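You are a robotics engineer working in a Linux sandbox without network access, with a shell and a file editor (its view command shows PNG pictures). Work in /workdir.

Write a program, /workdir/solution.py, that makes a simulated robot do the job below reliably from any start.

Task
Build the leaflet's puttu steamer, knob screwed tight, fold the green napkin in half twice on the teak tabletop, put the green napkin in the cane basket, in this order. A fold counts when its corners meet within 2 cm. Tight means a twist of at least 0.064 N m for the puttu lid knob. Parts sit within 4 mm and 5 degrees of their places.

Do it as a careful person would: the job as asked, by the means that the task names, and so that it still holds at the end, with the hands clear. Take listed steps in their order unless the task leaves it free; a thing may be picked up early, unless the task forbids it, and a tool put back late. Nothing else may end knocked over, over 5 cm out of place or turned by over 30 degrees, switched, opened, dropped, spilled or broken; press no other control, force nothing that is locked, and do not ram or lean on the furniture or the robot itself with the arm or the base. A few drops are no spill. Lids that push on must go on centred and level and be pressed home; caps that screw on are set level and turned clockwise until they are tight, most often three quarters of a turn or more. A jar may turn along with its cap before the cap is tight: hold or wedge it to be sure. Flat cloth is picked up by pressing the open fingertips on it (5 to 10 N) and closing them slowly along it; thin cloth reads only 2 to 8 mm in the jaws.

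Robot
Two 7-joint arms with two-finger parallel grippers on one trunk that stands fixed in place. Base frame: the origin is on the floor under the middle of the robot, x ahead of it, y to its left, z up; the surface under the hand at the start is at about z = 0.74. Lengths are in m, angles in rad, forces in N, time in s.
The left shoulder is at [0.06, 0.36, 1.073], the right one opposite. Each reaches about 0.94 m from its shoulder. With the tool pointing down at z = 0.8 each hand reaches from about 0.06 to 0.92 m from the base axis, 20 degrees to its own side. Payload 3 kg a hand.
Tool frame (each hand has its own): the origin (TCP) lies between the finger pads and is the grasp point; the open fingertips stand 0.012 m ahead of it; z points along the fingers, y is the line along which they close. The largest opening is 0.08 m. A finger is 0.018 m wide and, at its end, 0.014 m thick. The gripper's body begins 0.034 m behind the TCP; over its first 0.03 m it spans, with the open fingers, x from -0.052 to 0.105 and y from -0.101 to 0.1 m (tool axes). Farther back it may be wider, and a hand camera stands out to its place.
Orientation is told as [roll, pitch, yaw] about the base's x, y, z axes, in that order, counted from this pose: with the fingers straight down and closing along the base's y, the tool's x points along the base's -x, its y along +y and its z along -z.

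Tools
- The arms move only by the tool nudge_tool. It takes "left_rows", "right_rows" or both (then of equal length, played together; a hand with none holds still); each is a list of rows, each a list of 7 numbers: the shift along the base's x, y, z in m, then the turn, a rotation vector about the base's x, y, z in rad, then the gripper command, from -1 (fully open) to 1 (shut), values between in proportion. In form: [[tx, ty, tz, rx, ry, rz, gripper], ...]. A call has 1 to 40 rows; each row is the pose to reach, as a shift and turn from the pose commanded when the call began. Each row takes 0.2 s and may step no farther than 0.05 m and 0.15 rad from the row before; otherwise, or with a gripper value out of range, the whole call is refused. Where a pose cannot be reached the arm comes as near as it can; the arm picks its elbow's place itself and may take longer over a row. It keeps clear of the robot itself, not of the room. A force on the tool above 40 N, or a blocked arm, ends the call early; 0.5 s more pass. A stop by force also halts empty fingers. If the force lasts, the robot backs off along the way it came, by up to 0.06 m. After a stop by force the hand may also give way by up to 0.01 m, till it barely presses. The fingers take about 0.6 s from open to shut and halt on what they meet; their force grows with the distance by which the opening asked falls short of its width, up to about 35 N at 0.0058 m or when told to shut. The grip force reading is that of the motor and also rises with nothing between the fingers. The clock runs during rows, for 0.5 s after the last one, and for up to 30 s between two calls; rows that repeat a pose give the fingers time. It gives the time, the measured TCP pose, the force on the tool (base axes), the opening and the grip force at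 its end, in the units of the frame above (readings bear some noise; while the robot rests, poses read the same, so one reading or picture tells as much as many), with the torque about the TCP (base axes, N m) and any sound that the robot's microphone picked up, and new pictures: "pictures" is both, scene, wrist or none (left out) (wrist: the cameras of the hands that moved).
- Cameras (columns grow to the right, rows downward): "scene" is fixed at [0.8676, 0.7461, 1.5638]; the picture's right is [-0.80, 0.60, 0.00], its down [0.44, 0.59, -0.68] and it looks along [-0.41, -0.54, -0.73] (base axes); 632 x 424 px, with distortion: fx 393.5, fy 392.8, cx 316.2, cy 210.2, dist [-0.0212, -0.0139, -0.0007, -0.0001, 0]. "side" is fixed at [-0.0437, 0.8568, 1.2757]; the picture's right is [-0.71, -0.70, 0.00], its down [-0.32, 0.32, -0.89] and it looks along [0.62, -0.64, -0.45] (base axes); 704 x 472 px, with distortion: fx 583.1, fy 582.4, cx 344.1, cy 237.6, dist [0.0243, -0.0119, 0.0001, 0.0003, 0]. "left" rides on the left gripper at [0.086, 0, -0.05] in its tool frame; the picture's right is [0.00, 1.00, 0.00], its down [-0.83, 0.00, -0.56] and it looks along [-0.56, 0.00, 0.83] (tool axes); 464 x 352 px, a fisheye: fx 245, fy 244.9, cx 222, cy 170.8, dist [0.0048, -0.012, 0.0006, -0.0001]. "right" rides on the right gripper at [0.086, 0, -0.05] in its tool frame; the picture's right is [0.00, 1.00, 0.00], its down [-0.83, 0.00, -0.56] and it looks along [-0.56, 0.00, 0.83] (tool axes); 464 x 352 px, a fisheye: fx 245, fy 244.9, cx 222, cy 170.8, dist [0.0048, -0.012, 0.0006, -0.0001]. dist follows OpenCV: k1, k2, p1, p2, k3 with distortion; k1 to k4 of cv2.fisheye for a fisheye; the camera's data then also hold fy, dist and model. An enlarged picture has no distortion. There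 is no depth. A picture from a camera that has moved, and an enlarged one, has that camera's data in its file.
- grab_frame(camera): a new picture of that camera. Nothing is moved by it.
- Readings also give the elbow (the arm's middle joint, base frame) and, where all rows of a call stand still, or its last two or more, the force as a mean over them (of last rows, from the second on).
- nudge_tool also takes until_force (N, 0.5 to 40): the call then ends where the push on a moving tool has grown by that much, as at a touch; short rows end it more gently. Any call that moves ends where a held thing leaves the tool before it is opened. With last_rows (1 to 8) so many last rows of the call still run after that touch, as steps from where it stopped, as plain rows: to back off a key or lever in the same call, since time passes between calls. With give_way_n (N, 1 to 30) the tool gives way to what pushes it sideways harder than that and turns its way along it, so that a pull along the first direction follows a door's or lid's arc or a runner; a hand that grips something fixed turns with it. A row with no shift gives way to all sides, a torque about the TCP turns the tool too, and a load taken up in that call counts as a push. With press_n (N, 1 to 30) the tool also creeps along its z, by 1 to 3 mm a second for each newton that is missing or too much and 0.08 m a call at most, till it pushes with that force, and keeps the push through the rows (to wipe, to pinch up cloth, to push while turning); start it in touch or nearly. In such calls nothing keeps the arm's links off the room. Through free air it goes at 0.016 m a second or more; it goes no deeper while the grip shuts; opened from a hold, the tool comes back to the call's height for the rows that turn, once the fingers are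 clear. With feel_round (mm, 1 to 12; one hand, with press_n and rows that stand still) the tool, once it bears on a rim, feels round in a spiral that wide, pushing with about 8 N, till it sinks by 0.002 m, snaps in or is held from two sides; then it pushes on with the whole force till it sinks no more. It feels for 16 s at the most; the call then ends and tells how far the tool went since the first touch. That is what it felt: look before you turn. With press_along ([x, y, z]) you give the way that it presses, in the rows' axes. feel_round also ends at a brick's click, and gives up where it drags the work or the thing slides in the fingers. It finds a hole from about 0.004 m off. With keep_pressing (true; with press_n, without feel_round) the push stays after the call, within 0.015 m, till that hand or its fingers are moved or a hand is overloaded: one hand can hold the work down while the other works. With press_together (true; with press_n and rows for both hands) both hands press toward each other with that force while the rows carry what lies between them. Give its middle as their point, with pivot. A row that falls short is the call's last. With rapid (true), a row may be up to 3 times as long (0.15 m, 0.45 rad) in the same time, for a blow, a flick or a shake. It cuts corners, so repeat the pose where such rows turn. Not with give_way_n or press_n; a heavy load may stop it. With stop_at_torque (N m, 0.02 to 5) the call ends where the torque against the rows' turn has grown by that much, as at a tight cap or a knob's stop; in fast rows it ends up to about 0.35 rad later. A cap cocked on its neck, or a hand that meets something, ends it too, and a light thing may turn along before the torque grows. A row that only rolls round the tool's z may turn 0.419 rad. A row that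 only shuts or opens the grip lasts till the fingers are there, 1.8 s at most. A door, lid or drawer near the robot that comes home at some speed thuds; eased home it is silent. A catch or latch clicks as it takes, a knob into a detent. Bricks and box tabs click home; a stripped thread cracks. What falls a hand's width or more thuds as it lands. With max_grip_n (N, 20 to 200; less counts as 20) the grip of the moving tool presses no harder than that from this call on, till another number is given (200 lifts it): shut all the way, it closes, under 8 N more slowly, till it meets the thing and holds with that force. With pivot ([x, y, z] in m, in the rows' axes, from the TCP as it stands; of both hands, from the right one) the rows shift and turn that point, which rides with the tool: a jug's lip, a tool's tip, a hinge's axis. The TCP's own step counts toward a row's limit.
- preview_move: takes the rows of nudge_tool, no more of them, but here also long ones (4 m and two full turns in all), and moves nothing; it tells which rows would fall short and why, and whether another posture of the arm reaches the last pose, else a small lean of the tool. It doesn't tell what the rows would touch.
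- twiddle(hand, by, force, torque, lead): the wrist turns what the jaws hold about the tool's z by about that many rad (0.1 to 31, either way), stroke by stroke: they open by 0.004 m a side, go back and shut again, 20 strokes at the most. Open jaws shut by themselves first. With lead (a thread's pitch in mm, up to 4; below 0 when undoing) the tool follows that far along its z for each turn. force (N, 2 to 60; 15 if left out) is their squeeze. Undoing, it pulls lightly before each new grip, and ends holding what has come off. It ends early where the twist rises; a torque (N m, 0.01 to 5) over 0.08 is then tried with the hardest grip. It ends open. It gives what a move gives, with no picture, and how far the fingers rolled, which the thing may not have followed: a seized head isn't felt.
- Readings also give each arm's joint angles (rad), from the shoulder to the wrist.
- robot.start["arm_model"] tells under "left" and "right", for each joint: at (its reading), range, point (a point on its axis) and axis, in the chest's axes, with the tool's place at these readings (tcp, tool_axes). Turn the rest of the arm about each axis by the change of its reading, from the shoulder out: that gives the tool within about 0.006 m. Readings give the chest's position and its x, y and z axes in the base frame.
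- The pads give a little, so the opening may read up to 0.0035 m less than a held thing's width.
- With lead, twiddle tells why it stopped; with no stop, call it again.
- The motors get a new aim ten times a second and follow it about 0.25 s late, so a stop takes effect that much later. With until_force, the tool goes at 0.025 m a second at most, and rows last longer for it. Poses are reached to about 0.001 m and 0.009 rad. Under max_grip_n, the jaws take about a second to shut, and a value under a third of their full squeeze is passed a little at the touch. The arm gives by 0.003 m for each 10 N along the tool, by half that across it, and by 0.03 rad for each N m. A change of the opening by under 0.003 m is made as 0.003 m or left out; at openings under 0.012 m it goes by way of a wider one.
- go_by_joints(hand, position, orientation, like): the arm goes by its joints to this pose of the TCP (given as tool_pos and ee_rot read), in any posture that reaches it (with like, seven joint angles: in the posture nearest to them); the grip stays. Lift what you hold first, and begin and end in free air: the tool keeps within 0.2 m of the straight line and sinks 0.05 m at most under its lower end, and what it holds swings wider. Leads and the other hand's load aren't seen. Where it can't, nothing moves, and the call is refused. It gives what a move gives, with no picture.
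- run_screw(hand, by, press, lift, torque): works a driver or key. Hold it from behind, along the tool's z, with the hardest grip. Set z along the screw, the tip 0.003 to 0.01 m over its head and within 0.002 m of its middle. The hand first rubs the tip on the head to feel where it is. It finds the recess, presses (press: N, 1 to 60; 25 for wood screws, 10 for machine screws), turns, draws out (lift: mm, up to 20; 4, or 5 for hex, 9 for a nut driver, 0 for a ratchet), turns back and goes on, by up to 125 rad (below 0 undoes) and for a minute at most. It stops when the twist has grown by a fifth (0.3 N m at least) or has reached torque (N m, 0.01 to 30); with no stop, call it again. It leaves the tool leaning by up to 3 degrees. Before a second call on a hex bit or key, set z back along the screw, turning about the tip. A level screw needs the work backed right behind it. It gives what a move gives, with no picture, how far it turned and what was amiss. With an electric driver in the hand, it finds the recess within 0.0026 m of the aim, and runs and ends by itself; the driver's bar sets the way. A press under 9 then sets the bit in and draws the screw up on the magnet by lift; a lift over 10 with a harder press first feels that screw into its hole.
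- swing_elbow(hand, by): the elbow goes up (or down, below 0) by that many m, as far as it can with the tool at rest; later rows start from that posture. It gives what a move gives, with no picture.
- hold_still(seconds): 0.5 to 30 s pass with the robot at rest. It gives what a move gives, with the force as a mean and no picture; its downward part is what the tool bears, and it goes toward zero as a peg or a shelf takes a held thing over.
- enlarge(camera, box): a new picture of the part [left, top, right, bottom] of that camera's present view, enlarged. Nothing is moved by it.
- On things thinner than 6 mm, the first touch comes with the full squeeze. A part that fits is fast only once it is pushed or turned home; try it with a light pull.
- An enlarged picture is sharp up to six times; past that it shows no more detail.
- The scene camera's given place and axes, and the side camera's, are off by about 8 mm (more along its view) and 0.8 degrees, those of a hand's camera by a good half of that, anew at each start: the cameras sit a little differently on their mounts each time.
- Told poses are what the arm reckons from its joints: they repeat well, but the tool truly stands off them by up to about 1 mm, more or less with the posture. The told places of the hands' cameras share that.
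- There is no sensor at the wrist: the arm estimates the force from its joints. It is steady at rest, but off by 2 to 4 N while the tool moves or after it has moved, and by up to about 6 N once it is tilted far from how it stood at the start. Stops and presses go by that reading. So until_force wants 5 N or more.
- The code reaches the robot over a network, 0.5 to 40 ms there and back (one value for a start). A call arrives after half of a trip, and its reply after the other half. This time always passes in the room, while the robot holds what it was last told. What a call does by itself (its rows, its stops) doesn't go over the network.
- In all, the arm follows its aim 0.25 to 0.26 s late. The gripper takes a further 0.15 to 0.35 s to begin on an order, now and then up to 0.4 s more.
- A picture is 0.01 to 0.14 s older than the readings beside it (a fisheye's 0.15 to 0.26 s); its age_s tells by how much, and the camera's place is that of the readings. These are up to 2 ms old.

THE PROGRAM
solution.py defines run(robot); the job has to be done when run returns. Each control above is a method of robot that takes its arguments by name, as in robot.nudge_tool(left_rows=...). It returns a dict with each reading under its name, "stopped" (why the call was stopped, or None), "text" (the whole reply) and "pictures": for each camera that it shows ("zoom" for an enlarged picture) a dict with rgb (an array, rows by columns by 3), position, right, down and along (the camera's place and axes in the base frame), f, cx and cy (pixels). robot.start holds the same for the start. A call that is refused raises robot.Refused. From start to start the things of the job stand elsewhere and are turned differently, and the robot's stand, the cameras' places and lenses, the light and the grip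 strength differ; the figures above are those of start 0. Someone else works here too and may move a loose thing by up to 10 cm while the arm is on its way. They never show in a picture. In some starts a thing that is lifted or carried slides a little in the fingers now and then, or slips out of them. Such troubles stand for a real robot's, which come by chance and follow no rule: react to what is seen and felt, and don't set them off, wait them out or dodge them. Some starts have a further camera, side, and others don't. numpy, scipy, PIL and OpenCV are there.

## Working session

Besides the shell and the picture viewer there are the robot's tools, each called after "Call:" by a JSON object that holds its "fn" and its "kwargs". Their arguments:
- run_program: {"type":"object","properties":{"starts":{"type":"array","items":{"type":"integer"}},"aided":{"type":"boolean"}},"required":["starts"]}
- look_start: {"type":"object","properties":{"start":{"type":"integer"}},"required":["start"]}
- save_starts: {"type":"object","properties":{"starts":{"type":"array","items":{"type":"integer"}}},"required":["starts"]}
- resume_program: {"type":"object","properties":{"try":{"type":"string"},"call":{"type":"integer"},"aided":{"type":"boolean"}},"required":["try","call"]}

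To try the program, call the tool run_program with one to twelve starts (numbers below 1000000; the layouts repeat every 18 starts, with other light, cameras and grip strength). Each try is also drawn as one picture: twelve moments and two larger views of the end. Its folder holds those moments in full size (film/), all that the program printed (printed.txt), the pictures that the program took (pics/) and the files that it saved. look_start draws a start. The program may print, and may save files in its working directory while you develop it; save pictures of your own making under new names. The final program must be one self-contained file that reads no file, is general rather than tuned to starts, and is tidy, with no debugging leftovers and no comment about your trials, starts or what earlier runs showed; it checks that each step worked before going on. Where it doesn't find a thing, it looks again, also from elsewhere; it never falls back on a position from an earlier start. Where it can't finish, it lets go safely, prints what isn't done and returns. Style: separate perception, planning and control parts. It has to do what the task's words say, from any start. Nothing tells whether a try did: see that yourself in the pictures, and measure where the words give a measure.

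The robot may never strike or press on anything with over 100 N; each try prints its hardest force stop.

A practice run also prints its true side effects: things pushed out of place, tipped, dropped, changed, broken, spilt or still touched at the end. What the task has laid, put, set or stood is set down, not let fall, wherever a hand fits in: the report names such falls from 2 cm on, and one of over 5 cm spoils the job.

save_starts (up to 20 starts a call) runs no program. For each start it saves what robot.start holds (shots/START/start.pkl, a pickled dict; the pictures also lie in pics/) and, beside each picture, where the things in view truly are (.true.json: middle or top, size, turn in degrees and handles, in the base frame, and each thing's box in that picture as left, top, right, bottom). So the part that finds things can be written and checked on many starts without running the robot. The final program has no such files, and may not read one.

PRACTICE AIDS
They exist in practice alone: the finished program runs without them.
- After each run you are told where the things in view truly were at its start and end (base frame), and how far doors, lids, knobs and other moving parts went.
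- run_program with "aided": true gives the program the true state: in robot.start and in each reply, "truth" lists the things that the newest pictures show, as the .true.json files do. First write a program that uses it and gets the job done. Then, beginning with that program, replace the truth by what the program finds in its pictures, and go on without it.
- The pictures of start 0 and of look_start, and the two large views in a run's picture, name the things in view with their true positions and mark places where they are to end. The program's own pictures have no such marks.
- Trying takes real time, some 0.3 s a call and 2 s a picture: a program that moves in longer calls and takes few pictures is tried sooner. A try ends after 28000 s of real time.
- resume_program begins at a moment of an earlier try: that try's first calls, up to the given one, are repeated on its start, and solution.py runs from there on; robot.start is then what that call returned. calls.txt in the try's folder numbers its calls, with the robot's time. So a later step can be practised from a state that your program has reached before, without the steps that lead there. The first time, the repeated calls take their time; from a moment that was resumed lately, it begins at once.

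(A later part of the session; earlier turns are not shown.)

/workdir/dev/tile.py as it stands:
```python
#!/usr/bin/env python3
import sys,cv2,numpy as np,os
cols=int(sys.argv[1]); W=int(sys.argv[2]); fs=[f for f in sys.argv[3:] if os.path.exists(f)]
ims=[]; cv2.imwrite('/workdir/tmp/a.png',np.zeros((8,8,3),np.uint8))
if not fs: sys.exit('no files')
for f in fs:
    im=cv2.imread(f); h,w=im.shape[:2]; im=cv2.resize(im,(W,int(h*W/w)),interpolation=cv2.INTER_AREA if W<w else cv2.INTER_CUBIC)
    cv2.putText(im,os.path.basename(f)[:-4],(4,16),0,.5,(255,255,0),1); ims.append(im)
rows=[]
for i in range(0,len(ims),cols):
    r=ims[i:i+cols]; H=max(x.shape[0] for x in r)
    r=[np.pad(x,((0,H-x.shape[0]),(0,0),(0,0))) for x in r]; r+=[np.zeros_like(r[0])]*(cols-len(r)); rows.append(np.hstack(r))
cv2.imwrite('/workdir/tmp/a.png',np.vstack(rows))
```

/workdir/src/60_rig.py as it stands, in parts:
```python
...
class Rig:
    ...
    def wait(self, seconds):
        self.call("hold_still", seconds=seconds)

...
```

```bash
cd /workdir; d=$(ls -dt runs/* | head -1); echo $d; cut -c1-250 $d/log.txt; python3 dev/tile.py 3 460 $d/t?.png
```

```text
runs/033_start9
0 0 0.036 7 0.018 1.4 z 0.7539 0.754 w 0.0018 0.0018
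  #18 t=447.6 nudge_tool stopped in row 5 (right hand): the held thing left the tool; the commanded pose is now the measured one
1 -0.1 0.036 7 0.018 1.4 z 0.754 0.7546 w 0.0104 0.0022
  #29 t=466.8 nudge_tool stopped in row 2 (right hand): the held thing left the tool; the commanded pose is now the measured one
2 0.1 0.036 7 0.018 1.4 z 0.7539 0.7538 w 0.0016 0.0
3 0 0.05 7 0.018 1.4 z 0.7537 0.7542 w 0.0027 0.0027
4 -0.1 0.05 7 0.018 1.4 z 0.7538 0.7539 w 0.0025 0.0024
5 0.1 0.05 7 0.018 1.4 z 0.7538 0.7554 w 0.0078 0.0027
end t 543.1 real 654
```

View /workdir/tmp/a.png

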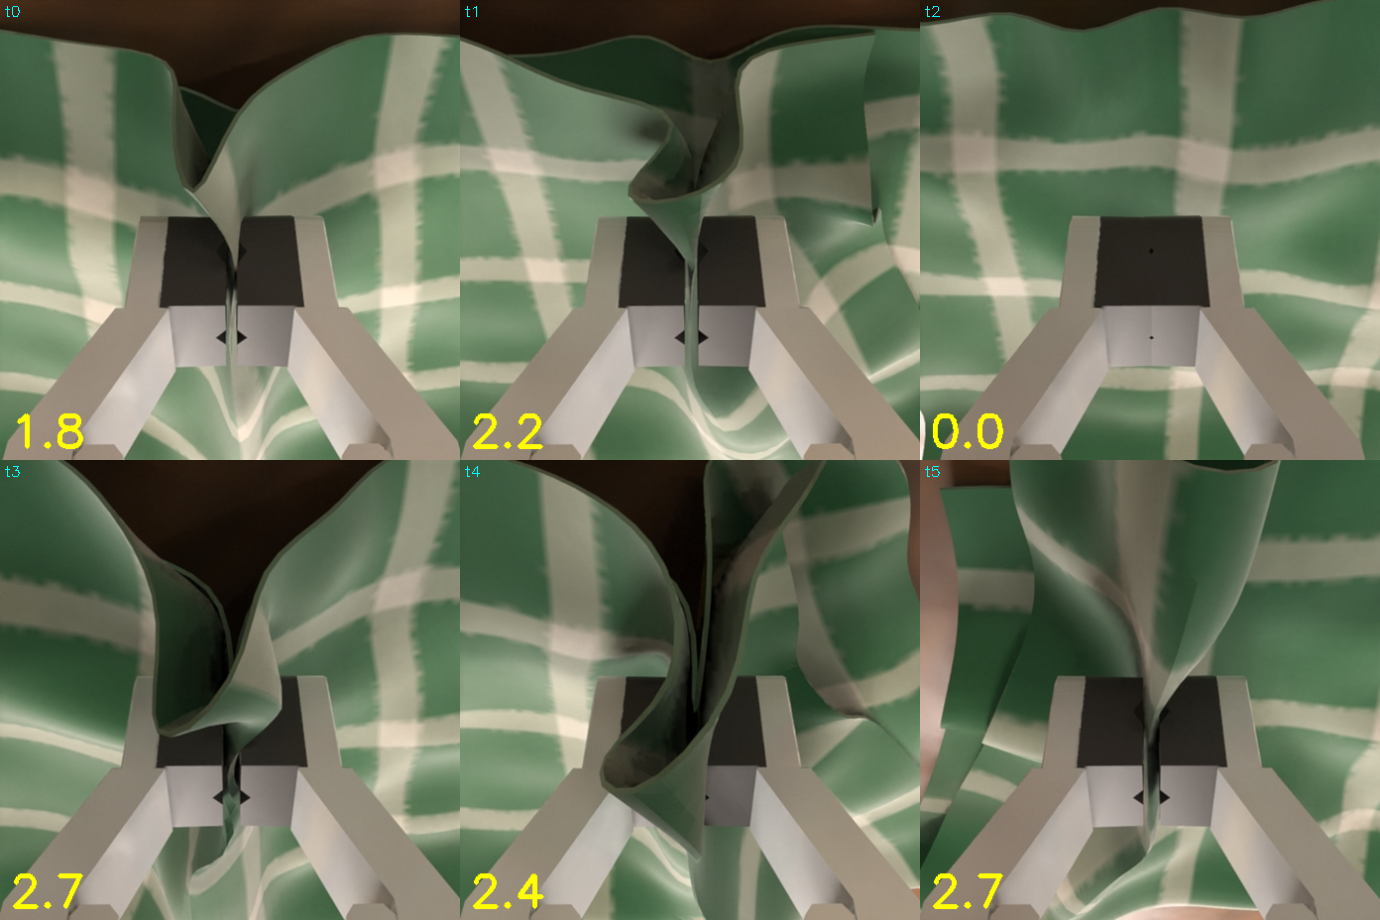

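```bash
cd /workdir
python3 dev/tile.py 5 320 runs/028_start16/a{1,2,3,4,5}.png runs/028_start9/a{1,2,3,4,5}.png runs/028_start3/a{1,2,3,5}.png runs/028_start0/a1.png runs/028_start4/a{0,1,2,3,4}.png
```

```text
(no output)
```

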